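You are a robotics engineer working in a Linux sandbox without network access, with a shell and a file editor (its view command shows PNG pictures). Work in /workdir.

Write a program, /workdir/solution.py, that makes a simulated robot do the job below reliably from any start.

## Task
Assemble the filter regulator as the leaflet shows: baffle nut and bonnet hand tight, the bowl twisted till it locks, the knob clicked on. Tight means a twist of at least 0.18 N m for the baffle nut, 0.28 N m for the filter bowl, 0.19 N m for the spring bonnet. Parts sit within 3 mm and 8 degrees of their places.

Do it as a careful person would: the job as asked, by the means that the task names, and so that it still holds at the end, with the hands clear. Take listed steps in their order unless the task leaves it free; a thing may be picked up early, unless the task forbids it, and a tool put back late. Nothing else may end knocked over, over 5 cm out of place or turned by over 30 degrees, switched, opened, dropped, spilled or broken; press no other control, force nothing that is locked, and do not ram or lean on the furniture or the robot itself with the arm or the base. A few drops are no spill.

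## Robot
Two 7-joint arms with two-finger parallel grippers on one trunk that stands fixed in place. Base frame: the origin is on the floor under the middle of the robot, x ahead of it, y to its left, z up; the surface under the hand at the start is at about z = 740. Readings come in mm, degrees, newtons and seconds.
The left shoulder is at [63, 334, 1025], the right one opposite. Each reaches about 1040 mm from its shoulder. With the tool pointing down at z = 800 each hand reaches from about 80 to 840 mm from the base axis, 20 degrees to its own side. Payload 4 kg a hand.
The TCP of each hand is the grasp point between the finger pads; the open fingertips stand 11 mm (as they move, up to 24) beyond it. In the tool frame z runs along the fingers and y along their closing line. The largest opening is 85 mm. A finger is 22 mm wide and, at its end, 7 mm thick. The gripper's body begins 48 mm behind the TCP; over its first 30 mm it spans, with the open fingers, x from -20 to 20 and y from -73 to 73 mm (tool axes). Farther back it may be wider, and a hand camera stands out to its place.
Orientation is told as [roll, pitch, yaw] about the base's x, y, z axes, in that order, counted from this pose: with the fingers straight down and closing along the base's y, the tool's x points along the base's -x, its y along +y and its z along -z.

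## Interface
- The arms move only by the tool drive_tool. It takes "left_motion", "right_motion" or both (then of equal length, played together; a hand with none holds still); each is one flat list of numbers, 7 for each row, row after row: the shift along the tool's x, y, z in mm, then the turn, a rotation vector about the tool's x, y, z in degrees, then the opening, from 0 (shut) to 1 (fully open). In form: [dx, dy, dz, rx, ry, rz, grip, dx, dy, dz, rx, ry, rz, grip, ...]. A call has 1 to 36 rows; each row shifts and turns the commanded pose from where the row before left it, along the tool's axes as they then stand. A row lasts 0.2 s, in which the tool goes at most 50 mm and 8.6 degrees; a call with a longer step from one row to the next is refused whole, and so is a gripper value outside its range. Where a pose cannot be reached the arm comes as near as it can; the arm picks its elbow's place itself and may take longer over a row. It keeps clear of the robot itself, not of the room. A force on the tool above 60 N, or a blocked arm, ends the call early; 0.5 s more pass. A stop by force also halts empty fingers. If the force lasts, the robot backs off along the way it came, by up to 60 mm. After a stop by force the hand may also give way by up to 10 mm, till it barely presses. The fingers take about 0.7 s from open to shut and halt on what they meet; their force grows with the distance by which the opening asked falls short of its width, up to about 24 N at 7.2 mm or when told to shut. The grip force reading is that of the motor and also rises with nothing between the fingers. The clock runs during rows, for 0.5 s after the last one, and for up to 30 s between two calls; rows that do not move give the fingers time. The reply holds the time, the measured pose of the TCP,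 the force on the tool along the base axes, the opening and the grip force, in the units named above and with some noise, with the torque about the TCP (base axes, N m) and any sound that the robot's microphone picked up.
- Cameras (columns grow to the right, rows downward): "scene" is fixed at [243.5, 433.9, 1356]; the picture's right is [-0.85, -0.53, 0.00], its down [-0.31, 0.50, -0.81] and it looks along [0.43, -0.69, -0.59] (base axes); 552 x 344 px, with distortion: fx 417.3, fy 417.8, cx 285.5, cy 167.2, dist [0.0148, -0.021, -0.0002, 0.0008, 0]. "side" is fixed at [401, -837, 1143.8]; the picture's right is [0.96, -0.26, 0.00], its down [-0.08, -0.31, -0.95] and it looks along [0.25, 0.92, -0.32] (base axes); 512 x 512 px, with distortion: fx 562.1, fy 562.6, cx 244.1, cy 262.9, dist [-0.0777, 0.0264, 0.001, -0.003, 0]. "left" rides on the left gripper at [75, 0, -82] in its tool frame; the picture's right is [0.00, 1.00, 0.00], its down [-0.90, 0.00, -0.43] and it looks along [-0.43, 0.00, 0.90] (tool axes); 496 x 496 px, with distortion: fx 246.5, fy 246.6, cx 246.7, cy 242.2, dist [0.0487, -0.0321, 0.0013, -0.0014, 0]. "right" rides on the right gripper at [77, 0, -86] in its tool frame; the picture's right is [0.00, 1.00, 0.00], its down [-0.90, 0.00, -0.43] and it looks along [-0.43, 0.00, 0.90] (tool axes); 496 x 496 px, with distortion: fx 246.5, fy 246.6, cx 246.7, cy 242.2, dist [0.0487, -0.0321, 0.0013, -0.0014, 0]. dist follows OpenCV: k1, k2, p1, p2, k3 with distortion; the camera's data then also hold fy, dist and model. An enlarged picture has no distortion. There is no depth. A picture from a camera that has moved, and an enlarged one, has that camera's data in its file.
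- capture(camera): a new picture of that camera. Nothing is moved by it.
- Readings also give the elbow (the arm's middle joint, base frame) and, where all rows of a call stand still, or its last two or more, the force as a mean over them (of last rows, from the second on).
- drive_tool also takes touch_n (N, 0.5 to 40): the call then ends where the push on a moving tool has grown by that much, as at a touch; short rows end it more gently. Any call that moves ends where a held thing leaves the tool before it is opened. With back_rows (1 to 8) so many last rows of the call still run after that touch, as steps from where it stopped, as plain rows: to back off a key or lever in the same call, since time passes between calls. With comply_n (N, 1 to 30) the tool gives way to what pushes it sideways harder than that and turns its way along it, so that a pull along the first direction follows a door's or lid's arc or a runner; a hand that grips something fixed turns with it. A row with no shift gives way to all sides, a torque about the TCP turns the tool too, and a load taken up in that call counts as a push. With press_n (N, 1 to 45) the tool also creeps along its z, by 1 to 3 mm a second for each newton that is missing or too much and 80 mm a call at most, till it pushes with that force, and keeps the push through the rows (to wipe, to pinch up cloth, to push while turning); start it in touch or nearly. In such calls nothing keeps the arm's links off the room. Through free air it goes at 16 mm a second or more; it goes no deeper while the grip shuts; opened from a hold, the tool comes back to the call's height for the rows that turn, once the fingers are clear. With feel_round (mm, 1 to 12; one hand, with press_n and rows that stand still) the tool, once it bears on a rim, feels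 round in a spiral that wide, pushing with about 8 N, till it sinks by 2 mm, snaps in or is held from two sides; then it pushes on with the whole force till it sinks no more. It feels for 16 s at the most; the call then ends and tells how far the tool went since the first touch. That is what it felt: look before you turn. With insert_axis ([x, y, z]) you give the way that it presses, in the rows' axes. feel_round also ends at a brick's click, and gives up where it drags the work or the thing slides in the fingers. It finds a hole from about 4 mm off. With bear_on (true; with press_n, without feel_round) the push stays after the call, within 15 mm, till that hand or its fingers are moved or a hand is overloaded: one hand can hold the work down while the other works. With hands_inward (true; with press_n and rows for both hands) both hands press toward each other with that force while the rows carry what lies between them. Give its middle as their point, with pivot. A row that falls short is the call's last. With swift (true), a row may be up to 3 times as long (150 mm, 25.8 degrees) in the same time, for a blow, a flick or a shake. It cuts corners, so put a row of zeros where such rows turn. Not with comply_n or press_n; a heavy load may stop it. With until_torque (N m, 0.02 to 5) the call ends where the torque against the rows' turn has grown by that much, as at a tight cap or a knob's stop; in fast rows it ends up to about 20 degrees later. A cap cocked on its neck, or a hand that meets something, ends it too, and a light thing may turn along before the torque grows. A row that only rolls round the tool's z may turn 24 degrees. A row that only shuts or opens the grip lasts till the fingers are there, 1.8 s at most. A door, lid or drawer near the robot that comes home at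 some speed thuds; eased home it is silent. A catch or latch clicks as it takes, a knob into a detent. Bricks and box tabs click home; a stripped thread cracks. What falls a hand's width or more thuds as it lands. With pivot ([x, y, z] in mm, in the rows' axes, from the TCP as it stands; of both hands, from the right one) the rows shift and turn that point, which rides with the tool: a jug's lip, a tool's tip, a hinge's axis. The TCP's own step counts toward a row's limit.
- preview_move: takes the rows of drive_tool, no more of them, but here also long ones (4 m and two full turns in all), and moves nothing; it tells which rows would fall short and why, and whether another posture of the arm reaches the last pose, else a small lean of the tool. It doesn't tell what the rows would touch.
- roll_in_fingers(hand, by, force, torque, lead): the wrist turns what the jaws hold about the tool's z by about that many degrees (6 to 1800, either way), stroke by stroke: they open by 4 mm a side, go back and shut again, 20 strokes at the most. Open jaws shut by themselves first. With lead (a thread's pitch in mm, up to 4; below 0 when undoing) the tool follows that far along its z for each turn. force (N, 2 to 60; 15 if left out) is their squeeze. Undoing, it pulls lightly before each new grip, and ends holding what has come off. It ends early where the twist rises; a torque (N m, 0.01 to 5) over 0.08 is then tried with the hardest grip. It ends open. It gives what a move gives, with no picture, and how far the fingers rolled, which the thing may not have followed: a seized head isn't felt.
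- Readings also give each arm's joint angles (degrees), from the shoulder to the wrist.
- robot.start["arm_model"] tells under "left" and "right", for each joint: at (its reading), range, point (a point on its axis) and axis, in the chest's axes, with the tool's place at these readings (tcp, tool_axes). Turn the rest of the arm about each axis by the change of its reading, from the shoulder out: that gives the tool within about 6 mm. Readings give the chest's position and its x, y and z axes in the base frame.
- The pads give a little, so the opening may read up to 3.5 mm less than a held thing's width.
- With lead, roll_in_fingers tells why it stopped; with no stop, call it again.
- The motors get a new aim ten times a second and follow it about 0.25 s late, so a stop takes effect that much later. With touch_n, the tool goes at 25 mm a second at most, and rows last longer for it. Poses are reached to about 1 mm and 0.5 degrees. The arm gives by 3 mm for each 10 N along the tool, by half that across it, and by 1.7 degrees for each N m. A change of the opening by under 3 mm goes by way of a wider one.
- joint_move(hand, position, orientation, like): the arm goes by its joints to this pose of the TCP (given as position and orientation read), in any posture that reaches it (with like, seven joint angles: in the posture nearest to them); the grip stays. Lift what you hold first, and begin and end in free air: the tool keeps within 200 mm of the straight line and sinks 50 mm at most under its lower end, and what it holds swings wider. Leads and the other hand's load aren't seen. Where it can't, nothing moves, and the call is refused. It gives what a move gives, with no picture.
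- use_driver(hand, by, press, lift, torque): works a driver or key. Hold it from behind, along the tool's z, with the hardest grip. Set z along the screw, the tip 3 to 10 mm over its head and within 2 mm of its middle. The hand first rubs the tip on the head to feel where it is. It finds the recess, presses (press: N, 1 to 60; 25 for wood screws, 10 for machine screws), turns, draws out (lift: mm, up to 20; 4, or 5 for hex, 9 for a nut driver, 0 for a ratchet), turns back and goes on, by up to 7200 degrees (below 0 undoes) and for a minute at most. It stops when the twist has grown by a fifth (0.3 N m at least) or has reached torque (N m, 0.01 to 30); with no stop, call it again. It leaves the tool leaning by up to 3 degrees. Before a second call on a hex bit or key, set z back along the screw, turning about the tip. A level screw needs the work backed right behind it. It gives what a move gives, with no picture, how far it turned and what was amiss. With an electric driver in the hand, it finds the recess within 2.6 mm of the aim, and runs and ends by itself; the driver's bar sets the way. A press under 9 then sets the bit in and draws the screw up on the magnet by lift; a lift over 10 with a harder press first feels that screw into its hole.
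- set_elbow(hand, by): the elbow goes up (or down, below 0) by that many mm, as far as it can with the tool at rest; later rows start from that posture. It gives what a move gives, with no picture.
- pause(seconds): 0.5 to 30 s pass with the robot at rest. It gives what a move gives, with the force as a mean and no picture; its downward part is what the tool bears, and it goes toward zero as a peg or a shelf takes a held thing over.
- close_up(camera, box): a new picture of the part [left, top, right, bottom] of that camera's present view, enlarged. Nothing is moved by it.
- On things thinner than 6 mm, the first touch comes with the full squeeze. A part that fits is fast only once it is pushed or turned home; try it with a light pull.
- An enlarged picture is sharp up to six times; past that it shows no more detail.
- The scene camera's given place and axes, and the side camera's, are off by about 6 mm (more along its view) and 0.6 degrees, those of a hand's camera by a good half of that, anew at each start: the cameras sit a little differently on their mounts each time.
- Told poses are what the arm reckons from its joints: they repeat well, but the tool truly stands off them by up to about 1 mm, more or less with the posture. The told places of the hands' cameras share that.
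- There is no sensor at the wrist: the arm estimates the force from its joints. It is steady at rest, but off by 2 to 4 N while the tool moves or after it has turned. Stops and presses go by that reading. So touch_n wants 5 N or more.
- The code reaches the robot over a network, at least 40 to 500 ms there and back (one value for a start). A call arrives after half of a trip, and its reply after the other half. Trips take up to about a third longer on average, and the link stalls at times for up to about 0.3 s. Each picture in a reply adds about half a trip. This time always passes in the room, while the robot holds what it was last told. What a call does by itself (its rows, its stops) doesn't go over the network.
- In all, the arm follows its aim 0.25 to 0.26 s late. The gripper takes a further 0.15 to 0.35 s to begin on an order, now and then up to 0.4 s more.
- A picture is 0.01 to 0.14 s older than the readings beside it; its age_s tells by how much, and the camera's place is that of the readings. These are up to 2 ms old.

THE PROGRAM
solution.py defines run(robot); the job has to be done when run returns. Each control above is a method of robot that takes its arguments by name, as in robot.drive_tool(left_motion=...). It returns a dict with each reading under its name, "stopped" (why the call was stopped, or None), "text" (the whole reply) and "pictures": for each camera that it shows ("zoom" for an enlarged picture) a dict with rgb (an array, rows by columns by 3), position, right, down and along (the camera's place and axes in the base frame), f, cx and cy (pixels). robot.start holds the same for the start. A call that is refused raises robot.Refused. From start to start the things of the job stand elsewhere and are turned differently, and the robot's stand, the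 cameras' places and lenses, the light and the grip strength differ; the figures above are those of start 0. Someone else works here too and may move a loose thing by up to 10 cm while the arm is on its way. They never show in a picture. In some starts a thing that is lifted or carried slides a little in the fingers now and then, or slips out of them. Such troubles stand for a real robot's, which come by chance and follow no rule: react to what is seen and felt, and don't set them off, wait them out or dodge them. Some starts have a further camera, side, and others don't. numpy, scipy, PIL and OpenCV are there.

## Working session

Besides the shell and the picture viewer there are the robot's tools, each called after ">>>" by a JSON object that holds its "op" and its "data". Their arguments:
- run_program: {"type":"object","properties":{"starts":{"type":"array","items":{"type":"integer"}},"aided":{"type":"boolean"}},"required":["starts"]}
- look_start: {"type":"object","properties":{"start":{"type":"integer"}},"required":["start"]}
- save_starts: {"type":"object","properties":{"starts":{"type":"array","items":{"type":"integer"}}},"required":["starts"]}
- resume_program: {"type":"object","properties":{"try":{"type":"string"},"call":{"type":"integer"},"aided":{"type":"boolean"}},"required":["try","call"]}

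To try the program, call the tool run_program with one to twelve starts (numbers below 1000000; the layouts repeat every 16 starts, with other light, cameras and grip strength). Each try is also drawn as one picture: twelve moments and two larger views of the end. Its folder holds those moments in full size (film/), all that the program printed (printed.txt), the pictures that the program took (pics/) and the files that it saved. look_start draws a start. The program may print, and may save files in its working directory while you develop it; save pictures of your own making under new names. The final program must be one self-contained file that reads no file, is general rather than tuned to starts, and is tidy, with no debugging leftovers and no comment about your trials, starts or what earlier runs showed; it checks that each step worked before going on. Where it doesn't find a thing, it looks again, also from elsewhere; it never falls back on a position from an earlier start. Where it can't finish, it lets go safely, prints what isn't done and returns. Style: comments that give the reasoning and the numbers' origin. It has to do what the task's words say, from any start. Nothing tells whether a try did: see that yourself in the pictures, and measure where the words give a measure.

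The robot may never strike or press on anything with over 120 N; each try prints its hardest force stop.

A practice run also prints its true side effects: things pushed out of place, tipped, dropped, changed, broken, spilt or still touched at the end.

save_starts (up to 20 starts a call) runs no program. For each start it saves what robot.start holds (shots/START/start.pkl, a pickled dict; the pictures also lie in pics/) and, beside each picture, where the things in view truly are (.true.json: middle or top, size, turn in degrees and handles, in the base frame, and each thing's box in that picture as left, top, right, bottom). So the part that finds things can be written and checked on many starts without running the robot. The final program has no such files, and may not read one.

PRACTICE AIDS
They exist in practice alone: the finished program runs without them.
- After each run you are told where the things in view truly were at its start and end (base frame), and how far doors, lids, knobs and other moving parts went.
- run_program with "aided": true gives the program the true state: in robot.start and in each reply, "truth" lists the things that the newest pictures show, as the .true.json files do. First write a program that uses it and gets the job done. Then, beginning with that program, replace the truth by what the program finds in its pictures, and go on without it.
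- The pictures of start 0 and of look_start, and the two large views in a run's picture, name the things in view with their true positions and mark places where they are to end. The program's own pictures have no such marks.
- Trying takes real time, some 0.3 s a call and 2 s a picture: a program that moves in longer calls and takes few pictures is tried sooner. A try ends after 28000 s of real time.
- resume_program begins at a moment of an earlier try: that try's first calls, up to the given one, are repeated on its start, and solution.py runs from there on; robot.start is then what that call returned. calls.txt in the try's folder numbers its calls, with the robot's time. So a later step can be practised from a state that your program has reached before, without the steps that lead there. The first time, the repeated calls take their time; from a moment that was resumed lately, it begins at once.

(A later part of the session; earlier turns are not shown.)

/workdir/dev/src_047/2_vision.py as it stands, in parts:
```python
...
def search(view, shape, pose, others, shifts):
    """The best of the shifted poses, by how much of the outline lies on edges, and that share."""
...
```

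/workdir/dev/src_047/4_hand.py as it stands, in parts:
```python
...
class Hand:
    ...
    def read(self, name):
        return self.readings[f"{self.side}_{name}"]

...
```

>>> {"op": "run_program", "data": {"starts": [156,157,158,159,160,161,162,163,164,165,166,167], "aided": false}}

```text
start 156: the program ran to its end; ended at 1087 s after 564 calls; force stops 0; side effects: none; picture: runs/047_start156/film.png
truly, at the start (base frame, mm): regulator head middle [709.0, -73.0, 783.0], turned 5.0 degrees; swirl ring middle [580.0, 83.0, 746.0], turned 32.0 degrees; filter element middle [678.0, 166.0, 756.0], turned -171.0 degrees; valve poppet middle [654.0, 70.0, 749.0], turned -30.0 degrees; diaphragm middle [799.0, -163.0, 748.0], turned -94.0 degrees; range spring middle [632.0, -276.0, 756.0], turned -168.0 degrees; baffle nut middle [734.0, 188.0, 745.0], turned -145.0 degrees; filter bowl middle [546.0, -135.0, 781.0], turned 70.0 degrees; spring bonnet middle [693.0, -171.0, 765.0], turned -25.0 degrees; setting knob middle [737.0, 104.0, 751.0], turned -69.0 degrees; coil spring middle [588.0, 300.0, 747.0], turned 120.0 degrees; cylinder cap middle [664.0, 266.0, 744.0], turned -55.0 degrees; coil spring middle [592.0, 350.0, 747.0], turned 50.0 degrees; cylinder cap middle [660.0, 338.0, 744.0], turned -90.0 degrees; coil spring middle [588.0, 400.0, 747.0], turned -20.0 degrees; cylinder cap middle [742.0, 266.0, 744.0], turned 15.0 degrees
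truly, at the end (base frame, mm): regulator head middle [577.0, -41.0, 783.0], turned 119.0 degrees; swirl ring middle [596.0, -76.0, 782.0], turned -2.0 degrees; filter element middle [596.0, -76.0, 801.0], turned -173.0 degrees; valve poppet middle [557.0, -5.0, 767.0], turned -46.0 degrees; diaphragm middle [557.0, -5.0, 784.0], turned -105.0 degrees; range spring middle [557.0, -5.0, 796.0], turned -178.0 degrees; baffle nut middle [596.0, -76.0, 822.0], turned -173.0 degrees; filter bowl middle [596.0, -76.0, 817.0], turned -20.0 degrees; spring bonnet middle [558.0, -6.0, 802.0], turned 155.0 degrees; setting knob middle [558.0, -6.0, 827.0], turned -69.0 degrees; coil spring middle [588.0, 400.0, 747.0], turned -20.0 degrees; coil spring middle [592.0, 450.0, 747.0], turned -90.0 degrees; coil spring middle [592.0, 350.0, 747.0], turned 50.0 degrees; thin piston middle [592.0, 510.0, 750.0], turned -90.0 degrees; switching valve middle [595.0, -548.0, 773.0], turned -90.0 degrees; coil spring middle [588.0, 300.0, 747.0], turned 120.0 degrees
The baffle nut is tight: 0.39 N m measured, 0.18 asked.
The filter bowl is tight: 0.98 N m measured, 0.28 asked.
The spring bonnet is tight: 0.47 N m measured, 0.19 asked.
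The filter regulator is assembled.

start 157: the program ran to its end; ended at 1161 s after 577 calls; force stops 0; side effects: none; picture: runs/047_start157/film.png
truly, at the start (base frame, mm): regulator head middle [719.0, -16.0, 783.0], turned 9.0 degrees; swirl ring middle [714.0, 93.0, 746.0], turned 122.0 degrees; filter element middle [699.0, 299.0, 756.0], turned -54.0 degrees; valve poppet middle [558.0, 281.0, 749.0], turned 153.0 degrees; diaphragm middle [582.0, -125.0, 748.0], turned -82.0 degrees; range spring middle [599.0, 71.0, 756.0], turned 162.0 degrees; baffle nut middle [685.0, 237.0, 745.0], turned 70.0 degrees; filter bowl middle [764.0, 190.0, 781.0], turned -52.0 degrees; spring bonnet middle [755.0, -163.0, 765.0], turned 164.0 degrees; setting knob middle [602.0, 124.0, 751.0], turned -12.0 degrees; coil spring middle [588.0, 400.0, 747.0], turned 120.0 degrees; cylinder cap middle [664.0, 366.0, 744.0], turned -55.0 degrees; coil spring middle [592.0, 450.0, 747.0], turned 50.0 degrees; cylinder cap middle [660.0, 438.0, 744.0], turned -90.0 degrees; switching valve middle [595.0, -448.0, 773.0], turned -90.0 degrees; coil spring middle [588.0, 500.0, 747.0], turned -20.0 degrees
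truly, at the end (base frame, mm): regulator head middle [558.0, -8.0, 783.0], turned -81.0 degrees; swirl ring middle [552.0, 31.0, 782.0], turned 121.0 degrees; filter element middle [552.0, 32.0, 801.0], turned -54.0 degrees; valve poppet middle [564.0, -47.0, 767.0], turned 175.0 degrees; diaphragm middle [564.0, -47.0, 784.0], turned -92.0 degrees; range spring middle [564.0, -47.0, 796.0], turned 12.0 degrees; baffle nut middle [552.0, 32.0, 822.0], turned 45.0 degrees; filter bowl middle [552.0, 32.0, 817.0], turned -142.0 degrees; spring bonnet middle [565.0, -47.0, 802.0], turned -17.0 degrees; setting knob middle [565.0, -47.0, 827.0], turned -12.0 degrees; switching valve middle [595.0, -448.0, 773.0], turned -90.0 degrees; coil spring middle [588.0, 400.0, 747.0], turned 120.0 degrees; coil spring middle [592.0, 450.0, 747.0], turned 50.0 degrees; switching valve middle [595.0, -512.0, 773.0], turned -90.0 degrees; coil spring middle [588.0, 500.0, 747.0], turned -20.0 degrees; coil spring middle [592.0, 550.0, 747.0], turned -90.0 degrees
The baffle nut is tight: 0.44 N m measured, 0.18 asked.
The filter bowl is tight: 0.49 N m measured, 0.28 asked.
The spring bonnet is tight: 0.40 N m measured, 0.19 asked.
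The filter regulator is assembled.

start 158: the program ran to its end; ended at 1128 s after 493 calls; force stops 0; side effects: none; picture: runs/047_start158/film.png
truly, at the start (base frame, mm): regulator head middle [680.0, 19.0, 783.0], turned -91.0 degrees; swirl ring middle [521.0, 95.0, 746.0], turned 40.0 degrees; filter element middle [602.0, 58.0, 756.0], turned 108.0 degrees; valve poppet middle [659.0, -141.0, 749.0], turned -152.0 degrees; diaphragm middle [539.0, -238.0, 748.0], turned -13.0 degrees; range spring middle [506.0, 3.0, 756.0], turned -117.0 degrees; baffle nut middle [582.0, -57.0, 745.0], turned 165.0 degrees; filter bowl middle [599.0, 118.0, 781.0], turned 88.0 degrees; spring bonnet middle [687.0, -219.0, 765.0], turned -176.0 degrees; setting knob middle [518.0, -97.0, 751.0], turned 98.0 degrees; coil spring middle [538.0, 350.0, 747.0], turned 120.0 degrees; cylinder cap middle [614.0, 316.0, 744.0], turned -55.0 degrees; coil spring middle [542.0, 400.0, 747.0], turned 50.0 degrees; cylinder cap middle [610.0, 388.0, 744.0], turned -90.0 degrees; cylinder cap middle [692.0, 316.0, 744.0], turned 15.0 degrees; coil spring middle [538.0, 450.0, 747.0], turned -20.0 degrees
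truly, at the end (base frame, mm): regulator head middle [680.0, 21.0, 783.0], turned -95.0 degrees; swirl ring middle [684.0, 61.0, 782.0], turned 31.0 degrees; filter element middle [684.0, 62.0, 801.0], turned 34.0 degrees; valve poppet middle [677.0, -19.0, 767.0], turned 179.0 degrees; diaphragm middle [676.0, -18.0, 784.0], turned -53.0 degrees; range spring middle [677.0, -18.0, 796.0], turned -158.0 degrees; baffle nut middle [684.0, 61.0, 822.0], turned 128.0 degrees; filter bowl middle [684.0, 61.0, 817.0], turned -6.0 degrees; spring bonnet middle [677.0, -18.0, 802.0], turned 3.0 degrees; setting knob middle [677.0, -18.0, 827.0], turned 98.0 degrees; coil spring middle [538.0, 450.0, 747.0], turned -20.0 degrees; coil spring middle [542.0, 400.0, 747.0], turned 50.0 degrees; switching valve middle [545.0, -498.0, 773.0], turned -90.0 degrees; coil spring middle [538.0, 350.0, 747.0], turned 120.0 degrees; coil spring middle [542.0, 500.0, 747.0], turned -90.0 degrees; switching valve middle [545.0, -562.0, 773.0], turned -90.0 degrees
The baffle nut is tight: 0.40 N m measured, 0.18 asked.
The filter bowl is tight: 0.52 N m measured, 0.28 asked.
The spring bonnet is tight: 0.45 N m measured, 0.19 asked.
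The filter regulator is assembled.

start 159: the program ran to its end; ended at 1072 s after 545 calls; force stops 0; side effects: none; picture: runs/047_start159/film.png
truly, at the start (base frame, mm): regulator head middle [723.0, -139.0, 783.0], turned -89.0 degrees; swirl ring middle [606.0, -287.0, 746.0], turned -4.0 degrees; filter element middle [594.0, 141.0, 756.0], turned -117.0 degrees; valve poppet middle [628.0, -161.0, 749.0], turned -74.0 degrees; diaphragm middle [596.0, -225.0, 748.0], turned -103.0 degrees; range spring middle [652.0, -7.0, 756.0], turned 75.0 degrees; baffle nut middle [584.0, 53.0, 745.0], turned 96.0 degrees; filter bowl middle [655.0, 67.0, 781.0], turned 34.0 degrees; spring bonnet middle [720.0, -304.0, 765.0], turned 11.0 degrees; setting knob middle [786.0, -88.0, 751.0], turned -88.0 degrees; switching valve middle [595.0, -598.0, 773.0], turned -90.0 degrees; coil spring middle [588.0, 250.0, 747.0], turned 120.0 degrees; switching valve middle [683.0, -598.0, 773.0], turned -90.0 degrees; switching valve middle [595.0, -662.0, 773.0], turned -90.0 degrees; coil spring middle [592.0, 300.0, 747.0], turned 50.0 degrees; cylinder cap middle [664.0, 216.0, 744.0], turned -55.0 degrees
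truly, at the end (base frame, mm): regulator head middle [549.0, -80.0, 783.0], turned -90.0 degrees; swirl ring middle [549.0, -40.0, 782.0], turned 0.0 degrees; filter element middle [549.0, -41.0, 801.0], turned -117.0 degrees; valve poppet middle [548.0, -121.0, 767.0], turned -113.0 degrees; diaphragm middle [548.0, -120.0, 784.0], turned -143.0 degrees; range spring middle [549.0, -120.0, 796.0], turned 45.0 degrees; baffle nut middle [549.0, -40.0, 822.0], turned 69.0 degrees; filter bowl middle [549.0, -40.0, 817.0], turned -57.0 degrees; spring bonnet middle [549.0, -120.0, 802.0], turned -170.0 degrees; setting knob middle [549.0, -120.0, 827.0], turned -88.0 degrees; coil spring middle [592.0, 400.0, 747.0], turned -90.0 degrees; thin piston middle [592.0, 460.0, 750.0], turned -90.0 degrees; coil spring middle [588.0, 350.0, 747.0], turned -20.0 degrees; coil spring middle [592.0, 300.0, 747.0], turned 50.0 degrees; switching valve middle [595.0, -598.0, 773.0], turned -90.0 degrees; coil spring middle [588.0, 250.0, 747.0], turned 120.0 degrees
Looking again: the filter element is not where it was.
The baffle nut is tight: 0.40 N m measured, 0.18 asked.
The filter bowl is tight: 0.88 N m measured, 0.28 asked.
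The spring bonnet is tight: 0.57 N m measured, 0.19 asked.
The filter regulator is assembled.

start 160: the program ran to its end; ended at 1218 s after 590 calls; force stops 0; side effects: none; picture: runs/047_start160/film.png
truly, at the start (base frame, mm): regulator head middle [708.0, -194.0, 783.0], turned 72.0 degrees; swirl ring middle [558.0, -44.0, 746.0], turned -140.0 degrees; filter element middle [725.0, 16.0, 756.0], turned -125.0 degrees; valve poppet middle [644.0, -79.0, 749.0], turned 94.0 degrees; diaphragm middle [602.0, -181.0, 748.0], turned -178.0 degrees; range spring middle [502.0, -199.0, 756.0], turned -37.0 degrees; baffle nut middle [603.0, 73.0, 745.0], turned -170.0 degrees; filter bowl middle [518.0, 106.0, 781.0], turned -92.0 degrees; spring bonnet middle [713.0, -334.0, 765.0], turned -100.0 degrees; setting knob middle [589.0, -251.0, 751.0], turned 164.0 degrees; coil spring middle [538.0, 250.0, 747.0], turned 120.0 degrees; cylinder cap middle [614.0, 216.0, 744.0], turned -55.0 degrees; coil spring middle [542.0, 300.0, 747.0], turned 50.0 degrees; cylinder cap middle [610.0, 288.0, 744.0], turned -90.0 degrees; coil spring middle [538.0, 350.0, 747.0], turned -20.0 degrees; cylinder cap middle [692.0, 216.0, 744.0], turned 15.0 degrees
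truly, at the end (base frame, mm): regulator head middle [641.0, 42.0, 783.0], turned -90.0 degrees; swirl ring middle [641.0, 82.0, 782.0], turned -143.0 degrees; filter element middle [640.0, 83.0, 801.0], turned -114.0 degrees; valve poppet middle [642.0, 2.0, 767.0], turned 64.0 degrees; diaphragm middle [642.0, 2.0, 784.0], turned 142.0 degrees; range spring middle [642.0, 1.0, 796.0], turned -76.0 degrees; baffle nut middle [641.0, 82.0, 822.0], turned 162.0 degrees; filter bowl middle [641.0, 82.0, 817.0], turned 178.0 degrees; spring bonnet middle [641.0, 2.0, 802.0], turned 81.0 degrees; setting knob middle [641.0, 2.0, 827.0], turned 164.0 degrees; coil spring middle [542.0, 400.0, 747.0], turned -90.0 degrees; thin piston middle [542.0, 460.0, 750.0], turned -90.0 degrees; coil spring middle [538.0, 350.0, 747.0], turned -20.0 degrees; coil spring middle [542.0, 300.0, 747.0], turned 50.0 degrees; switching valve middle [545.0, -598.0, 773.0], turned -90.0 degrees; coil spring middle [538.0, 250.0, 747.0], turned 120.0 degrees
Looking again: the filter element is not where it was.
The baffle nut is tight: 0.36 N m measured, 0.18 asked.
The filter bowl is tight: 0.55 N m measured, 0.28 asked.
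The spring bonnet is tight: 0.33 N m measured, 0.19 asked.
The filter regulator is assembled.

start 161: the program ran to its end; ended at 1070 s after 517 calls; force stops 0; side effects: none; picture: runs/047_start161/film.png
truly, at the start (base frame, mm): regulator head middle [657.0, 36.0, 783.0], turned -21.0 degrees; swirl ring middle [504.0, -64.0, 746.0], turned 33.0 degrees; filter element middle [701.0, 228.0, 756.0], turned -69.0 degrees; valve poppet middle [611.0, -50.0, 749.0], turned 146.0 degrees; diaphragm middle [725.0, -212.0, 748.0], turned 7.0 degrees; range spring middle [614.0, -88.0, 756.0], turned -46.0 degrees; baffle nut middle [516.0, 47.0, 745.0], turned -130.0 degrees; filter bowl middle [562.0, 235.0, 781.0], turned 126.0 degrees; spring bonnet middle [712.0, -86.0, 765.0], turned 149.0 degrees; setting knob middle [636.0, -247.0, 751.0], turned 136.0 degrees; coil spring middle [538.0, 350.0, 747.0], turned 120.0 degrees; cylinder cap middle [614.0, 316.0, 744.0], turned -55.0 degrees; coil spring middle [542.0, 400.0, 747.0], turned 50.0 degrees; cylinder cap middle [610.0, 388.0, 744.0], turned -90.0 degrees; cylinder cap middle [692.0, 316.0, 744.0], turned 15.0 degrees; coil spring middle [538.0, 450.0, 747.0], turned -20.0 degrees
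truly, at the end (base frame, mm): regulator head middle [611.0, 82.0, 783.0], turned -110.0 degrees; swirl ring middle [625.0, 120.0, 782.0], turned 36.0 degrees; filter element middle [625.0, 120.0, 801.0], turned -69.0 degrees; valve poppet middle [598.0, 45.0, 767.0], turned -165.0 degrees; diaphragm middle [598.0, 44.0, 784.0], turned 27.0 degrees; range spring middle [598.0, 45.0, 796.0], turned -26.0 degrees; baffle nut middle [625.0, 120.0, 822.0], turned -150.0 degrees; filter bowl middle [625.0, 120.0, 817.0], turned 36.0 degrees; spring bonnet middle [598.0, 45.0, 802.0], turned -31.0 degrees; setting knob middle [598.0, 45.0, 827.0], turned 136.0 degrees; switching valve middle [545.0, -498.0, 773.0], turned -90.0 degrees; coil spring middle [538.0, 450.0, 747.0], turned -20.0 degrees; coil spring middle [542.0, 400.0, 747.0], turned 50.0 degrees; coil spring middle [538.0, 350.0, 747.0], turned 120.0 degrees; coil spring middle [542.0, 500.0, 747.0], turned -90.0 degrees; switching valve middle [545.0, -562.0, 773.0], turned -90.0 degrees
The baffle nut is tight: 0.41 N m measured, 0.18 asked.
The filter bowl is tight: 0.97 N m measured, 0.28 asked.
The spring bonnet is tight: 0.52 N m measured, 0.19 asked.
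The filter regulator is assembled.

start 162: the program ran to its end; ended at 1304 s after 563 calls; force stops 0; side effects: none; picture: runs/047_start162/film.png
truly, at the start (base frame, mm): regulator head middle [606.0, 1.0, 783.0], turned -37.0 degrees; swirl ring middle [531.0, 192.0, 746.0], turned 70.0 degrees; filter element middle [522.0, 127.0, 756.0], turned -79.0 degrees; valve poppet middle [754.0, 155.0, 749.0], turned -89.0 degrees; diaphragm middle [753.0, -152.0, 748.0], turned 104.0 degrees; range spring middle [701.0, -134.0, 756.0], turned 104.0 degrees; baffle nut middle [647.0, 141.0, 745.0], turned -123.0 degrees; filter bowl middle [617.0, 222.0, 781.0], turned 172.0 degrees; spring bonnet middle [630.0, -196.0, 765.0], turned -52.0 degrees; setting knob middle [757.0, 62.0, 751.0], turned -133.0 degrees; coil spring middle [538.0, 400.0, 747.0], turned 120.0 degrees; cylinder cap middle [614.0, 366.0, 744.0], turned -55.0 degrees; switching valve middle [545.0, -448.0, 773.0], turned -90.0 degrees; coil spring middle [542.0, 450.0, 747.0], turned 50.0 degrees; cylinder cap middle [692.0, 366.0, 744.0], turned 15.0 degrees; cylinder cap middle [610.0, 438.0, 744.0], turned -90.0 degrees
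truly, at the end (base frame, mm): regulator head middle [561.0, -1.0, 783.0], turned -90.0 degrees; swirl ring middle [561.0, 39.0, 782.0], turned 73.0 degrees; filter element middle [561.0, 39.0, 801.0], turned -79.0 degrees; valve poppet middle [561.0, -41.0, 767.0], turned -45.0 degrees; diaphragm middle [561.0, -41.0, 784.0], turned 64.0 degrees; range spring middle [561.0, -41.0, 796.0], turned 64.0 degrees; baffle nut middle [561.0, 39.0, 822.0], turned -133.0 degrees; filter bowl middle [561.0, 39.0, 817.0], turned 82.0 degrees; spring bonnet middle [561.0, -41.0, 802.0], turned 128.0 degrees; setting knob middle [561.0, -41.0, 827.0], turned -133.0 degrees; switching valve middle [545.0, -448.0, 773.0], turned -90.0 degrees; coil spring middle [538.0, 400.0, 747.0], turned 120.0 degrees; coil spring middle [542.0, 450.0, 747.0], turned 50.0 degrees; switching valve middle [545.0, -512.0, 773.0], turned -90.0 degrees; coil spring middle [538.0, 500.0, 747.0], turned -20.0 degrees; coil spring middle [542.0, 550.0, 747.0], turned -90.0 degrees
The baffle nut is tight: 0.44 N m measured, 0.18 asked.
The filter bowl is tight: 0.63 N m measured, 0.28 asked.
The spring bonnet is tight: 0.33 N m measured, 0.19 asked.
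The filter regulator is assembled.

start 163: the program ran to its end; ended at 1134 s after 586 calls; force stops 0; side effects: none; picture: runs/047_start163/film.png
truly, at the start (base frame, mm): regulator head middle [687.0, -7.0, 783.0], turned -64.0 degrees; swirl ring middle [579.0, 70.0, 746.0], turned 40.0 degrees; filter element middle [586.0, -47.0, 756.0], turned 31.0 degrees; valve poppet middle [527.0, -79.0, 749.0], turned -175.0 degrees; diaphragm middle [668.0, 129.0, 748.0], turned 103.0 degrees; range spring middle [779.0, -263.0, 756.0], turned 159.0 degrees; baffle nut middle [792.0, -105.0, 745.0], turned -121.0 degrees; filter bowl middle [650.0, 246.0, 781.0], turned 172.0 degrees; spring bonnet middle [568.0, -178.0, 765.0], turned -63.0 degrees; setting knob middle [654.0, -228.0, 751.0], turned -111.0 degrees; switching valve middle [595.0, -498.0, 773.0], turned -90.0 degrees; coil spring middle [588.0, 350.0, 747.0], turned 120.0 degrees; cylinder cap middle [664.0, 316.0, 744.0], turned -55.0 degrees; coil spring middle [592.0, 400.0, 747.0], turned 50.0 degrees; switching valve middle [683.0, -498.0, 773.0], turned -90.0 degrees; switching valve middle [595.0, -562.0, 773.0], turned -90.0 degrees
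truly, at the end (base frame, mm): regulator head middle [663.0, -9.0, 783.0], turned -89.0 degrees; swirl ring middle [663.0, 31.0, 782.0], turned 37.0 degrees; filter element middle [663.0, 31.0, 801.0], turned 31.0 degrees; valve poppet middle [664.0, -49.0, 767.0], turned 136.0 degrees; diaphragm middle [664.0, -48.0, 784.0], turned 43.0 degrees; range spring middle [664.0, -48.0, 796.0], turned 120.0 degrees; baffle nut middle [662.0, 31.0, 822.0], turned -144.0 degrees; filter bowl middle [662.0, 31.0, 817.0], turned 86.0 degrees; spring bonnet middle [664.0, -49.0, 802.0], turned 117.0 degrees; setting knob middle [664.0, -49.0, 827.0], turned -111.0 degrees; coil spring middle [588.0, 450.0, 747.0], turned -20.0 degrees; coil spring middle [592.0, 400.0, 747.0], turned 50.0 degrees; switching valve middle [595.0, -498.0, 773.0], turned -90.0 degrees; coil spring middle [588.0, 350.0, 747.0], turned 120.0 degrees; coil spring middle [592.0, 500.0, 747.0], turned -90.0 degrees; switching valve middle [595.0, -562.0, 773.0], turned -90.0 degrees
The baffle nut is tight: 0.25 N m measured, 0.18 asked.
Looking again: the filter bowl is not where it was.
The filter bowl is tight: 0.89 N m measured, 0.28 asked.
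The spring bonnet is tight: 0.67 N m measured, 0.19 asked.
The filter regulator is assembled.

start 164: the program ran to its end; ended at 1132 s after 592 calls; force stops 0; side effects: none; picture: runs/047_start164/film.png
truly, at the start (base frame, mm): regulator head middle [694.0, -67.0, 783.0], turned 19.0 degrees; swirl ring middle [662.0, 34.0, 746.0], turned 80.0 degrees; filter element middle [593.0, 38.0, 756.0], turned 142.0 degrees; valve poppet middle [759.0, 62.0, 749.0], turned -177.0 degrees; diaphragm middle [668.0, -251.0, 748.0], turned -140.0 degrees; range spring middle [580.0, 103.0, 756.0], turned 164.0 degrees; baffle nut middle [561.0, 153.0, 745.0], turned -180.0 degrees; filter bowl middle [678.0, 139.0, 781.0], turned 3.0 degrees; spring bonnet middle [570.0, -171.0, 765.0], turned -88.0 degrees; setting knob middle [734.0, -159.0, 751.0], turned 94.0 degrees; coil spring middle [588.0, 300.0, 747.0], turned 120.0 degrees; cylinder cap middle [664.0, 266.0, 744.0], turned -55.0 degrees; coil spring middle [592.0, 350.0, 747.0], turned 50.0 degrees; switching valve middle [595.0, -548.0, 773.0], turned -90.0 degrees
truly, at the end (base frame, mm): regulator head middle [562.0, -31.0, 783.0], turned 79.0 degrees; swirl ring middle [554.0, -70.0, 782.0], turned 76.0 degrees; filter element middle [554.0, -70.0, 801.0], turned 141.0 degrees; valve poppet middle [570.0, 9.0, 767.0], turned -152.0 degrees; diaphragm middle [569.0, 8.0, 784.0], turned 172.0 degrees; range spring middle [570.0, 8.0, 796.0], turned -176.0 degrees; baffle nut middle [554.0, -70.0, 822.0], turned -179.0 degrees; filter bowl middle [554.0, -70.0, 817.0], turned -84.0 degrees; spring bonnet middle [569.0, 8.0, 802.0], turned 93.0 degrees; setting knob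 middle [569.0, 8.0, 827.0], turned 100.0 degrees; coil spring middle [588.0, 400.0, 747.0], turned -20.0 degrees; coil spring middle [592.0, 450.0, 747.0], turned -90.0 degrees; coil spring middle [592.0, 350.0, 747.0], turned 50.0 degrees; thin piston middle [592.0, 510.0, 750.0], turned -90.0 degrees; switching valve middle [595.0, -548.0, 773.0], turned -90.0 degrees; coil spring middle [588.0, 300.0, 747.0], turned 120.0 degrees
The baffle nut is tight: 0.41 N m measured, 0.18 asked.
The filter bowl is tight: 0.44 N m measured, 0.28 asked.
The spring bonnet is tight: 0.50 N m measured, 0.19 asked.
The filter regulator is assembled.

start 165: the program ran to its end; ended at 1054 s after 543 calls; force stops 0; side effects: none; picture: runs/047_start165/film.png
truly, at the start (base frame, mm): regulator head middle [657.0, 9.0, 783.0], turned -87.0 degrees; swirl ring middle [609.0, 138.0, 746.0], turned 47.0 degrees; filter element middle [622.0, 254.0, 756.0], turned -154.0 degrees; valve poppet middle [759.0, 92.0, 749.0], turned 70.0 degrees; diaphragm middle [547.0, 43.0, 748.0], turned -104.0 degrees; range spring middle [514.0, -133.0, 756.0], turned -36.0 degrees; baffle nut middle [725.0, 266.0, 745.0], turned -46.0 degrees; filter bowl middle [531.0, 174.0, 781.0], turned -157.0 degrees; spring bonnet middle [665.0, -174.0, 765.0], turned 7.0 degrees; setting knob middle [538.0, -24.0, 751.0], turned -17.0 degrees; coil spring middle [538.0, 400.0, 747.0], turned 120.0 degrees; cylinder cap middle [614.0, 366.0, 744.0], turned -55.0 degrees; coil spring middle [542.0, 450.0, 747.0], turned 50.0 degrees; cylinder cap middle [610.0, 438.0, 744.0], turned -90.0 degrees; switching valve middle [545.0, -448.0, 773.0], turned -90.0 degrees; coil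 spring middle [538.0, 500.0, 747.0], turned -20.0 degrees
truly, at the end (base frame, mm): regulator head middle [653.0, 9.0, 783.0], turned -88.0 degrees; swirl ring middle [652.0, 49.0, 782.0], turned 44.0 degrees; filter element middle [652.0, 48.0, 801.0], turned -155.0 degrees; valve poppet middle [654.0, -31.0, 767.0], turned 32.0 degrees; diaphragm middle [654.0, -31.0, 784.0], turned -135.0 degrees; range spring middle [654.0, -31.0, 796.0], turned -63.0 degrees; baffle nut middle [651.0, 49.0, 822.0], turned -79.0 degrees; filter bowl middle [651.0, 49.0, 817.0], turned 117.0 degrees; spring bonnet middle [654.0, -31.0, 802.0], turned -173.0 degrees; setting knob middle [654.0, -31.0, 827.0], turned -17.0 degrees; switching valve middle [545.0, -448.0, 773.0], turned -90.0 degrees; coil spring middle [538.0, 400.0, 747.0], turned 120.0 degrees; coil spring middle [542.0, 450.0, 747.0], turned 50.0 degrees; switching valve middle [545.0, -512.0, 773.0], turned -90.0 degrees; coil spring middle [538.0, 500.0, 747.0], turned -20.0 degrees; coil spring middle [542.0, 550.0, 747.0], turned -90.0 degrees
The baffle nut is tight: 0.26 N m measured, 0.18 asked.
The filter bowl is tight: 0.60 N m measured, 0.28 asked.
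The spring bonnet is tight: 0.41 N m measured, 0.19 asked.
The filter regulator is assembled.

start 166: the program ran to its end; ended at 1192 s after 550 calls; force stops 0; side effects: none; picture: runs/047_start166/film.png
truly, at the start (base frame, mm): regulator head middle [699.0, -22.0, 783.0], turned 74.0 degrees; swirl ring middle [513.0, 72.0, 746.0], turned -125.0 degrees; filter element middle [682.0, -206.0, 756.0], turned -5.0 degrees; valve poppet middle [764.0, -183.0, 749.0], turned -142.0 degrees; diaphragm middle [589.0, 25.0, 748.0], turned 172.0 degrees; range spring middle [561.0, -40.0, 756.0], turned -17.0 degrees; baffle nut middle [707.0, 152.0, 745.0], turned -163.0 degrees; filter bowl middle [555.0, 222.0, 781.0], turned 51.0 degrees; spring bonnet middle [493.0, -100.0, 765.0], turned 104.0 degrees; setting knob middle [604.0, -225.0, 751.0], turned 114.0 degrees; cylinder cap middle [614.0, 316.0, 744.0], turned -55.0 degrees; coil spring middle [538.0, 350.0, 747.0], turned 120.0 degrees; cylinder cap middle [692.0, 316.0, 744.0], turned 15.0 degrees; coil spring middle [542.0, 400.0, 747.0], turned 50.0 degrees; cylinder cap middle [610.0, 388.0, 744.0], turned -90.0 degrees; cylinder cap middle [688.0, 388.0, 744.0], turned -20.0 degrees
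truly, at the end (base frame, mm): regulator head middle [639.0, -36.0, 783.0], turned -101.0 degrees; swirl ring middle [647.0, 3.0, 782.0], turned -126.0 degrees; filter element middle [647.0, 3.0, 801.0], turned -6.0 degrees; valve poppet middle [631.0, -76.0, 767.0], turned 166.0 degrees; diaphragm middle [632.0, -75.0, 784.0], turned 113.0 degrees; range spring middle [632.0, -76.0, 796.0], turned 4.0 degrees; baffle nut middle [647.0, 3.0, 822.0], turned 173.0 degrees; filter bowl middle [647.0, 3.0, 817.0], turned -40.0 degrees; spring bonnet middle [631.0, -76.0, 802.0], turned -77.0 degrees; setting knob middle [631.0, -76.0, 827.0], turned 114.0 degrees; coil spring middle [538.0, 450.0, 747.0], turned -20.0 degrees; coil spring middle [542.0, 400.0, 747.0], turned 50.0 degrees; switching valve middle [545.0, -498.0, 773.0], turned -90.0 degrees; coil spring middle [538.0, 350.0, 747.0], turned 120.0 degrees; coil spring middle [542.0, 500.0, 747.0], turned -90.0 degrees; switching valve middle [545.0, -562.0, 773.0], turned -90.0 degrees
The baffle nut is tight: 0.35 N m measured, 0.18 asked.
The filter bowl is tight: 0.48 N m measured, 0.28 asked.
The spring bonnet is tight: 0.54 N m measured, 0.19 asked.
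The filter regulator is assembled.

start 167: the program ran to its end; ended at 1142 s after 559 calls; force stops 0; side effects: none; picture: runs/047_start167/film.png
truly, at the start (base frame, mm): regulator head middle [722.0, -91.0, 783.0], turned 73.0 degrees; swirl ring middle [608.0, -279.0, 746.0], turned 86.0 degrees; filter element middle [661.0, 136.0, 756.0], turned 122.0 degrees; valve poppet middle [754.0, 29.0, 749.0], turned -89.0 degrees; diaphragm middle [576.0, 161.0, 748.0], turned -11.0 degrees; range spring middle [763.0, 71.0, 756.0], turned -36.0 degrees; baffle nut middle [687.0, 50.0, 745.0], turned -144.0 degrees; filter bowl middle [572.0, -23.0, 781.0], turned -46.0 degrees; spring bonnet middle [463.0, -149.0, 765.0], turned -61.0 degrees; setting knob middle [666.0, -260.0, 751.0], turned 29.0 degrees; coil spring middle [538.0, 300.0, 747.0], turned 120.0 degrees; cylinder cap middle [614.0, 266.0, 744.0], turned -55.0 degrees; coil spring middle [542.0, 350.0, 747.0], turned 50.0 degrees; cylinder cap middle [610.0, 338.0, 744.0], turned -90.0 degrees; cylinder cap middle [692.0, 266.0, 744.0], turned 15.0 degrees; coil spring middle [538.0, 400.0, 747.0], turned -20.0 degrees
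truly, at the end (base frame, mm): regulator head middle [501.0, 33.0, 783.0], turned 91.0 degrees; swirl ring middle [502.0, -7.0, 782.0], turned 86.0 degrees; filter element middle [502.0, -8.0, 801.0], turned 122.0 degrees; diaphragm middle [501.0, 73.0, 784.0], turned 30.0 degrees; range spring middle [502.0, 74.0, 796.0], turned 6.0 degrees; baffle nut middle [502.0, -7.0, 822.0], turned -163.0 degrees; filter bowl middle [502.0, -7.0, 817.0], turned -134.0 degrees; spring bonnet middle [501.0, 73.0, 802.0], turned 146.0 degrees; setting knob middle [501.0, 73.0, 827.0], turned 29.0 degrees; coil spring middle [538.0, 400.0, 747.0], turned -20.0 degrees; coil spring middle [542.0, 450.0, 747.0], turned -90.0 degrees; coil spring middle [542.0, 350.0, 747.0], turned 50.0 degrees; thin piston middle [542.0, 510.0, 750.0], turned -90.0 degrees; switching valve middle [545.0, -548.0, 773.0], turned -90.0 degrees; coil spring middle [538.0, 300.0, 747.0], turned 120.0 degrees; cylinder cap middle [610.0, 338.0, 744.0], turned -90.0 degrees
The baffle nut is tight: 0.36 N m measured, 0.18 asked.
The filter bowl is tight: 0.89 N m measured, 0.28 asked.
Looking again: the spring bonnet is not where it was.
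The spring bonnet is tight: 0.61 N m measured, 0.19 asked.
The filter regulator is assembled.
```

```bash
cd /workdir && md5sum solution.py dev/final_047.py && for s in 163 165 167; do echo "== $s"; cat runs/047_start$s/printed.txt; ls runs/047_start$s | head; ls runs/047_start$s/film | head -20; done
```

```text
9a17dc6a48858dc57d583d9a5ef45986  solution.py
9a17dc6a48858dc57d583d9a5ef45986  dev/final_047.py
== 163
The baffle nut is tight: 0.25 N m measured, 0.18 asked.
Looking again: the filter bowl is not where it was.
The filter bowl is tight: 0.89 N m measured, 0.28 asked.
The spring bonnet is tight: 0.67 N m measured, 0.19 asked.
The filter regulator is assembled.
calls.txt
film
film.png
pics
printed.txt
solution.py
00_0s.png
01_37s.png
02_66s.png
03_106s.png
04_157s.png
05_197s.png
06_279s.png
07_478s.png
08_656s.png
09_906s.png
10_1010s.png
11_1134s.png
== 165
The baffle nut is tight: 0.26 N m measured, 0.18 asked.
The filter bowl is tight: 0.60 N m measured, 0.28 asked.
The spring bonnet is tight: 0.41 N m measured, 0.19 asked.
The filter regulator is assembled.
calls.txt
film
film.png
pics
printed.txt
solution.py
00_0s.png
01_24s.png
02_59s.png
03_87s.png
04_114s.png
05_171s.png
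06_215s.png
07_442s.png
08_547s.png
09_677s.png
10_964s.png
11_1054s.png
== 167
The baffle nut is tight: 0.36 N m measured, 0.18 asked.
The filter bowl is tight: 0.89 N m measured, 0.28 asked.
Looking again: the spring bonnet is not where it was.
The spring bonnet is tight: 0.61 N m measured, 0.19 asked.
The filter regulator is assembled.
calls.txt
film
film.png
pics
printed.txt
solution.py
00_0s.png
01_27s.png
02_74s.png
03_98s.png
04_153s.png
05_195s.png
06_304s.png
07_451s.png
08_625s.png
09_776s.png
10_1051s.png
11_1142s.png
```

View /workdir/runs/047_start167/film.png

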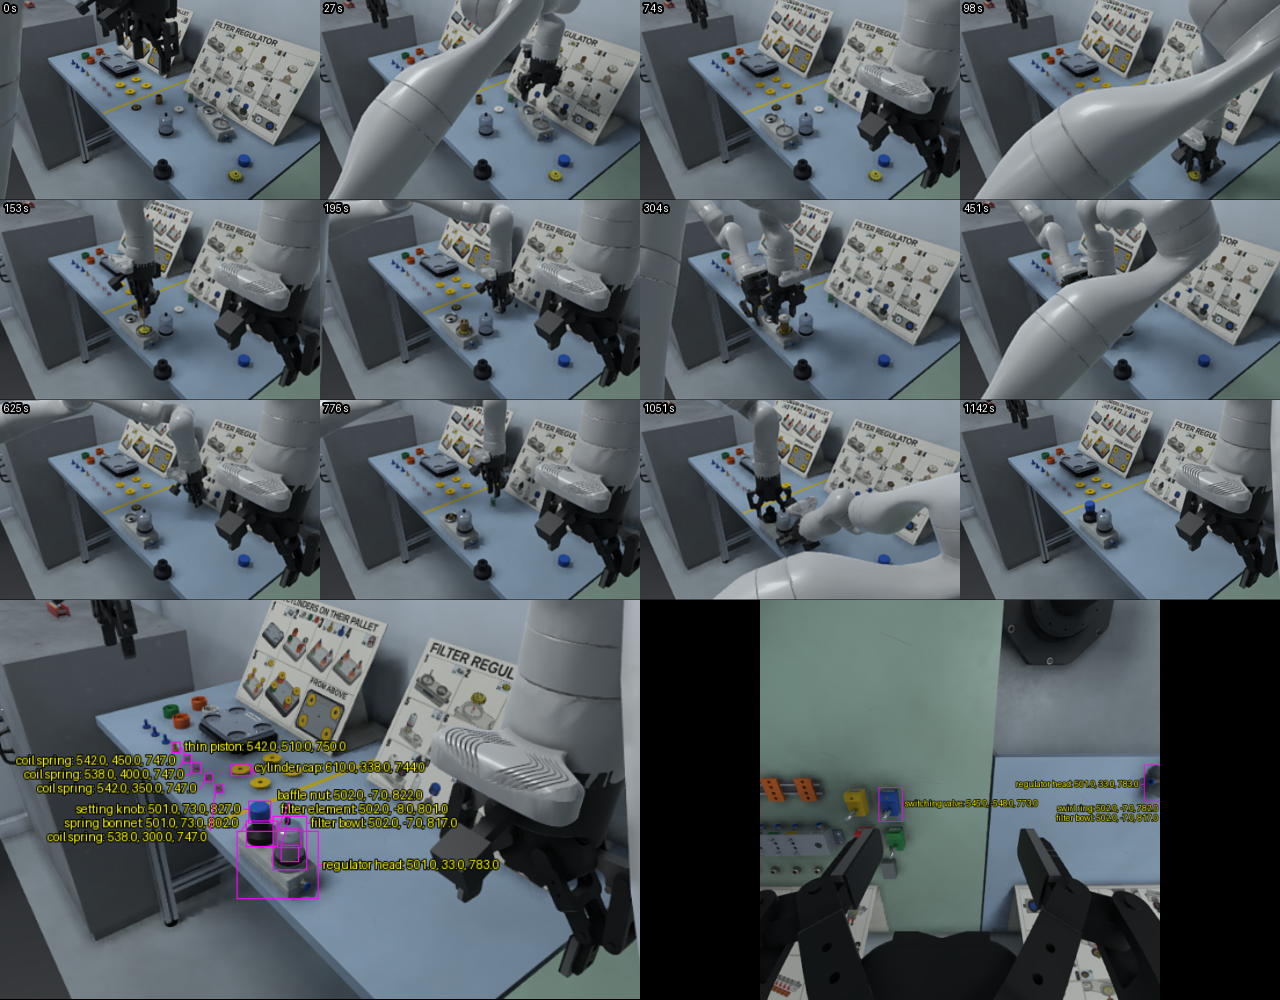

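```bash
cd /workdir && head -c 600 runs/047_start163/calls.txt; echo; for s in 163 165; do echo == $s; grep -n "roll_in" runs/047_start$s/calls.txt | cut -c1-200; done; echo; awk '{print}' runs/047_start167/calls.txt | grep -E "close_up|capture" | awk 'NR%1==0' | cut -c1-80 | sed -n '60,110p'; ls runs/047_start167/pics | wc -l; ls runs/047_start167/pics | sed -n '1,6p'
```

```text
1 2.4 s drive_tool
2 4.4 s drive_tool
3 4.5 s capture
4 4.7 s close_up
5 4.9 s close_up
6 5.2 s capture
7 5.5 s close_up
8 5.6 s close_up
9 6.0 s capture
10 6.2 s capture
11 7.9 s close_up
12 11.5 s close_up
13 12.0 s close_up
14 12.4 s close_up
15 12.8 s close_up
16 13.4 s close_up
17 13.9 s close_up
18 14.2 s close_up
19 14.7 s close_up
20 15.2 s close_up
21 18.4 s drive_tool
22 23.0 s drive_tool
23 25.3 s drive_tool
24 25.4 s close_up
25 27.2 s drive_tool
26 31.8 s drive_tool
27 33.7 s drive_tool
28 34.9 s drive_tool
29 36.9 s drive_tool
30 39.1 s drive_tool
31 40.4 s drive_tool
32 42.4 s d
== 163
193:193 331.7 s roll_in_fingers
197:197 382.8 s roll_in_fingers
201:201 433.4 s roll_in_fingers
205:205 478.5 s roll_in_fingers
520:520 1009.6 s roll_in_fingers
524:524 1032.5 s roll_in_fingers
== 165
169:169 295.4 s roll_in_fingers
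173:173 345.6 s roll_in_fingers
177:177 396.6 s roll_in_fingers
181:181 442.5 s roll_in_fingers
465:465 915.7 s roll_in_fingers
469:469 939.0 s roll_in_fingers

117 176.1 s close_up
118 176.5 s close_up
119 176.8 s close_up
120 177.1 s close_up
124 189.5 s close_up
130 200.7 s close_up
138 211.4 s close_up
141 217.7 s capture
142 218.0 s capture
143 218.2 s close_up
144 218.7 s close_up
145 219.0 s close_up
146 219.3 s close_up
147 219.7 s close_up
148 220.0 s close_up
149 220.3 s close_up
153 233.2 s close_up
159 247.1 s close_up
205 459.5 s close_up
212 474.9 s capture
213 475.2 s capture
214 475.5 s close_up
215 475.9 s close_up
216 476.2 s close_up
217 476.5 s close_up
218 476.9 s close_up
219 477.2 s close_up
220 477.5 s close_up
224 487.1 s close_up
230 498.2 s close_up
233 502.5 s close_up
241 514.5 s close_up
244 521.0 s capture
245 521.2 s capture
246 521.5 s close_up
247 521.8 s close_up
248 522.1 s close_up
249 522.5 s close_up
250 522.8 s close_up
251 523.1 s close_up
255 536.4 s close_up
261 549.3 s close_up
288 591.4 s close_up
296 607.1 s capture
297 607.4 s capture
298 607.6 s close_up
299 608.0 s close_up
300 608.2 s close_up
301 608.6 s close_up
302 608.9 s close_up
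303 609.2 s close_up
364
000_left.json
000_left.png
000_right.json
000_right.png
000_scene.json
000_scene.png
```

```bash
cd /workdir && ls dev; cat dev/x_cfg.py; cat dev/x_knob.py; cat dev/devtools.py
```

```text
base.py
c1.py
c2.py
c3.py
c4.py
c5.py
devtools.py
e1.py
ed.py
final_047.py
hand.py
hough.py
i1.py
lib.py
off.py
p1.py
run.py
s1.py
s2.py
shapes.py
sm.py
sol015.py
src_020
src_030
src_034
src_036
src_044
src_047
t1.py
t2.py
t3.py
t4.py
t5.py
vision.py
x_bon.py
x_bon2.py
x_bon3.py
x_bowl.py
x_cfg.py
x_knob.py
STATE='/workdir/runs/044_start147/s0542.pkl'
CASE='late'


def run(robot):
    job = DEV.restore(robot, STATE)
    for h in job.hands: h.aim = h.pose; h.clicked = False
    DEV.state = lambda j: None
    home = job.push_home
    def dropped(hand, part):   # the knob leaves the fingers just above its catch
        job.push_home = home
        job.lower(hand, part, 81, 0.3, step=1.5); hand.release()
        raise Mishap("test: dropped")
    def late(hand, part):   # a mishap right after the click
        job.push_home = home
        home(hand, part)
        raise Mishap("test: after the click")
    job.push_home = {'dropped': dropped, 'late': late}[CASE]
    job.work()


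import pickle, re, time, os
class Dev:
    n = 0; k = 0; on = True; truth = {}
    def call(s, hand, name, arguments, reply):
        s.n += 1
        if 'truth' in reply:
            for t in reply['truth']: s.truth[t['name']] = t
        if name in ('capture', 'close_up') or not s.on: return
        extra = {k: v for k, v in reply.items() if not k.startswith(('left_', 'right_', 'chest', 'left j', 'right j')) and k not in ('text', 'truth', 'pictures', 'time_s') and v is not None and not k.startswith('stopped in')}
        extra = {k[:24]: (re.sub(r'stopped in (row \d+).*as much as was asked.*', r'TOUCH \1', v, flags=re.S)[:200] if isinstance(v, str) else v) for k, v in extra.items()}
        a = {k.replace('_motion', ''): (len(v) // 7 if k.endswith('motion') else v) for k, v in arguments.items()}
        r = hand.read
        with open('calls.log', 'a') as f:
            print(re.sub(r"[,'{}]", '', ' '.join(map(str, (s.n, reply.get('time_s'), name.replace('drive_tool', ''), a, r('position'), 'yaw', r('orientation')[2], 'j', round(r('joint angles')[6]), 'j3', round(r('joint angles')[2]), 'F', r('wrist_force'), 'T', r('torque')[2], 'w', r('width'), *(['g', round(r('grip_force'))] if r('grip_force') > 5 else []), extra)))), file=f)
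    def log(s, *a):
        a = [np.round(x, 2).tolist() if isinstance(x, (np.ndarray, float, np.floating)) else x for x in a]
        if not s.on: return print('   #', *a)
        with open('calls.log', 'a') as f: print('   #', *a, file=f)
    def fit(s, part, view, shape, pose, others, quality, guess):
        s.k += 1
        s.log(f'fit {s.k}', part.name, np.round(pose.p - [0, 0, BENCH], 1), 'd', np.round(pose.p - guess.p, 1), *(['yaw', round(bearing(pose.R[:, 0]), 1)] if part is HEAD else []), *(['tilt', np.round(pose.R[:2, 2] * 57.3, 1)] if pose.R[2, 2] < .99995 else []), 'q', float(quality), *s.true(part, pose))
        if not s.on: return
        im = (255 * (view.rgb / 255.) ** .7).astype('u1')
        for q in seen_edges(view, view.eye, shape, pose, others)[1]:
            cv2.circle(im, tuple(int(v) for v in np.round(q * 8)), 5, (255, 0, 0), -1, cv2.LINE_AA, 3)
        cv2.imwrite(f'f{s.k:03d}.jpg', im[..., ::-1])
        s.keep(f'f{s.k:03d}', view, part=part.name, pose=(pose.p, pose.R), guess=(guess.p, guess.R))
    def true(s, part, pose):
        t = s.truth.get('regulator head' if part is HEAD else part.standing.name)
        if t and part is not part.standing: return ['| true-fit', np.round(np.array(t['centre']) - (pose * part.frame).out(part.standing.height / 2 * Z), 1), 'TILT', t['tilt'], 'heading', round(bearing(pose.R[:, 0]))]
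        return [] if not t else ['| true-fit', np.round(np.r_[t['centre'][:2], t['foot_top_z'][0]] - pose.p, 1), *(['TILT', t['tilt']] if t['tilt'] > 1 else []), *([t['yaw']] if part is HEAD else [])]
    def keep(s, name, v, **extra):
        pickle.dump(dict(rgb=v.rgb.astype('u1'), f=v.f[0], fy=v.f[1], cx=v.centre[0], cy=v.centre[1], **({} if v.dist is None else {'dist': v.dist}), tool=(v.tool.p, v.tool.R), eye=(v.eye.p, v.eye.R), **extra), open(name + '.pkl', 'wb'))
    def state(s, job):
        import copy
        j = copy.copy(job); j.hands = [copy.copy(h) for h in job.hands]
        j.grips = []; j.bench = copy.copy(j.bench); j.bench.failed = []
        for h in j.hands: h.robot = None; h.readings = None
        enc = lambda o: ('part', o.name) if isinstance(o, Part) else ('pose', o.p, o.R) if isinstance(o, Pose) else ('dict', [(enc(k), enc(v)) for k, v in o.items()]) if isinstance(o, dict) else ('list', [enc(v) for v in o]) if isinstance(o, list) else (type(o).__name__, enc(o.__dict__)) if isinstance(o, (Hand, Bench, Job)) else ('raw', o)
        pickle.dump(enc(j), open(f's{s.n:04d}.pkl', 'wb')); s.log('STATE', s.n)
    def restore(s, robot, path):
        def dec(t):
            k = t[0]
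            if k == 'part': return {p.name: p for p in [HEAD, *PARTS, *FALLEN]}[t[1]]
            if k == 'pose': return Pose(t[1], t[2])
            if k == 'dict': return {dec(a): dec(b) for a, b in t[1]}
            if k == 'list': return [dec(v) for v in t[1]]
            if k == 'raw': return t[1]
            o = object.__new__({'Hand': Hand, 'Bench': Bench, 'Job': Job}[k]); o.__dict__.update(dec(t[1])); return o
        job = dec(pickle.load(open(path, 'rb'))); readings = dict(robot.start)
        for h in job.hands: h.robot = robot; h.readings = readings
        s.n = int(path[-8:-4]); return job
DEV = Dev()
```

```bash
cd /workdir && sed -n '205,240p' runs/047_start163/calls.txt | tr '\n' ';'; echo; sed -n '240,262p' runs/047_start163/calls.txt | tr '\n' ';'; echo; echo; sed -n '181,240p' runs/047_start165/calls.txt | tr '\n' ';'; echo; echo; for s in 144 145 146 147 148 149 150 151 152 153 154 155; do python3 - <<E
import re
L=open('runs/044_start$s/calls.log').read().splitlines()
out=[];cur=[];g=None
for l in L:
    m=re.match(r'\s+# twist (.*)',l)
    if m: cur.append(float(m.group(1)))
    elif '# inspect' in l and cur: out.append((g,cur));cur=[]
    m=re.search(r' g (\d+)',l)
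    if m and cur: g=m.group(1)
print($s,'g',out[0][0],out[0][1])
E
done
```

```text
205 478.5 s roll_in_fingers;206 479.5 s drive_tool;207 480.8 s drive_tool;208 482.0 s drive_tool;209 482.9 s drive_tool;210 483.9 s drive_tool;211 484.9 s drive_tool;212 486.0 s drive_tool;213 486.9 s drive_tool;214 487.9 s drive_tool;215 488.9 s drive_tool;216 489.9 s drive_tool;217 490.9 s drive_tool;218 492.3 s drive_tool;219 493.3 s drive_tool;220 494.9 s drive_tool;221 495.9 s drive_tool;222 496.9 s drive_tool;223 497.9 s drive_tool;224 498.8 s drive_tool;225 499.8 s drive_tool;226 500.9 s drive_tool;227 501.9 s drive_tool;228 502.8 s drive_tool;229 504.2 s drive_tool;230 505.6 s drive_tool;231 508.8 s drive_tool;232 508.9 s close_up;233 510.8 s drive_tool;234 512.1 s drive_tool;235 513.9 s drive_tool;236 515.9 s drive_tool;237 518.7 s drive_tool;238 522.9 s drive_tool;239 523.0 s capture;240 523.1 s capture;
240 523.1 s capture;241 523.2 s close_up;242 523.5 s close_up;243 523.7 s close_up;244 523.9 s close_up;245 524.2 s close_up;246 524.4 s close_up;247 524.6 s close_up;248 528.6 s drive_tool;249 530.8 s drive_tool;250 533.4 s drive_tool;251 533.5 s close_up;252 535.0 s drive_tool;253 536.4 s drive_tool;254 538.8 s drive_tool;255 541.8 s drive_tool;256 541.9 s capture;257 542.0 s capture;258 542.2 s close_up;259 542.4 s close_up;260 542.5 s close_up;261 542.8 s close_up;262 543.0 s close_up;

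181 442.5 s roll_in_fingers;182 443.5 s drive_tool;183 444.7 s drive_tool;184 445.8 s drive_tool;185 446.8 s drive_tool;186 447.8 s drive_tool;187 448.8 s drive_tool;188 449.8 s drive_tool;189 450.8 s drive_tool;190 451.7 s drive_tool;191 452.7 s drive_tool;192 453.7 s drive_tool;193 454.7 s drive_tool;194 456.1 s drive_tool;195 457.1 s drive_tool;196 458.7 s drive_tool;197 459.7 s drive_tool;198 460.7 s drive_tool;199 461.6 s drive_tool;200 462.6 s drive_tool;201 463.6 s drive_tool;202 464.6 s drive_tool;203 465.6 s drive_tool;204 466.6 s drive_tool;205 467.5 s drive_tool;206 468.5 s drive_tool;207 469.5 s drive_tool;208 470.5 s drive_tool;209 471.4 s drive_tool;210 472.4 s drive_tool;211 473.4 s drive_tool;212 474.4 s drive_tool;213 475.4 s drive_tool;214 476.4 s drive_tool;215 477.8 s drive_tool;216 479.1 s drive_tool;217 481.5 s drive_tool;218 481.6 s close_up;219 483.6 s drive_tool;220 485.0 s drive_tool;221 486.8 s drive_tool;222 488.7 s drive_tool;223 491.5 s drive_tool;224 495.9 s drive_tool;225 496.0 s capture;226 496.1 s capture;227 496.3 s close_up;228 497.6 s close_up;229 497.8 s close_up;230 498.1 s close_up;231 498.3 s close_up;232 498.6 s close_up;233 498.8 s close_up;234 501.8 s drive_tool;235 504.4 s drive_tool;236 507.0 s drive_tool;237 507.1 s close_up;238 508.3 s drive_tool;239 511.9 s drive_tool;240 513.9 s drive_tool;

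144 g 30 [0.28, 0.31, 0.23, 0.42, 0.55, 0.74]
145 g 35 [0.32, 0.3, 0.24, 0.45, 0.64]
146 g 36 [0.18, 0.13, -0.02, 0.23, 0.22, 0.33, 0.28, 0.38, 0.49, 0.56]
147 g 40 [0.24, 0.09, 0.4, 0.37, 0.4, 0.44, 0.18, 0.31, 0.21, 0.23, 0.4, 0.36, 0.46, 0.61]
148 g 37 [0.28, 0.11, 0.11, 0.34, 0.4, 0.44, 0.07, 0.21, 0.27, 0.19, 0.21, -0.03, 0.29, 0.25, 0.19, 0.42, 0.68]
149 g 24 [0.15, -0.02, -0.02, 0.02, 0.06, 0.26, 0.2, 0.43, 0.28, 0.25, 0.46, 0.45]
150 g 24 [0.2, 0.33, 0.32, 0.34, 0.41, 0.29, 0.27, 0.17, 0.18, 0.13, -0.05, 0.43, 0.34, 0.44, 0.31, 0.55]
151 g 23 [0.33, 0.24, 0.39, 0.34, 0.09, -0.02, 0.14, 0.07, 0.15, 0.4, 0.42, 0.56, 0.48]
152 g 40 [0.18, 0.02, 0.22, 0.21, 0.38, 0.36, 0.3, 0.19, 0.11, 0.1, 0.39, 0.44, 0.58]
153 g 25 [0.27, 0.26, 0.41, 0.38, 0.25, 0.27, 0.13, 0.09, 0.15, 0.36, 0.41, 0.46, 0.29, 0.38, 0.37, 0.44, 0.51]
154 g 33 [0.11, 0.23, 0.0, 0.17, 0.19, 0.28, 0.32, 0.43, 0.34, 0.49]
155 g 35 [0.27, 0.41, 0.39, 0.43, 0.43, 0.49]
```

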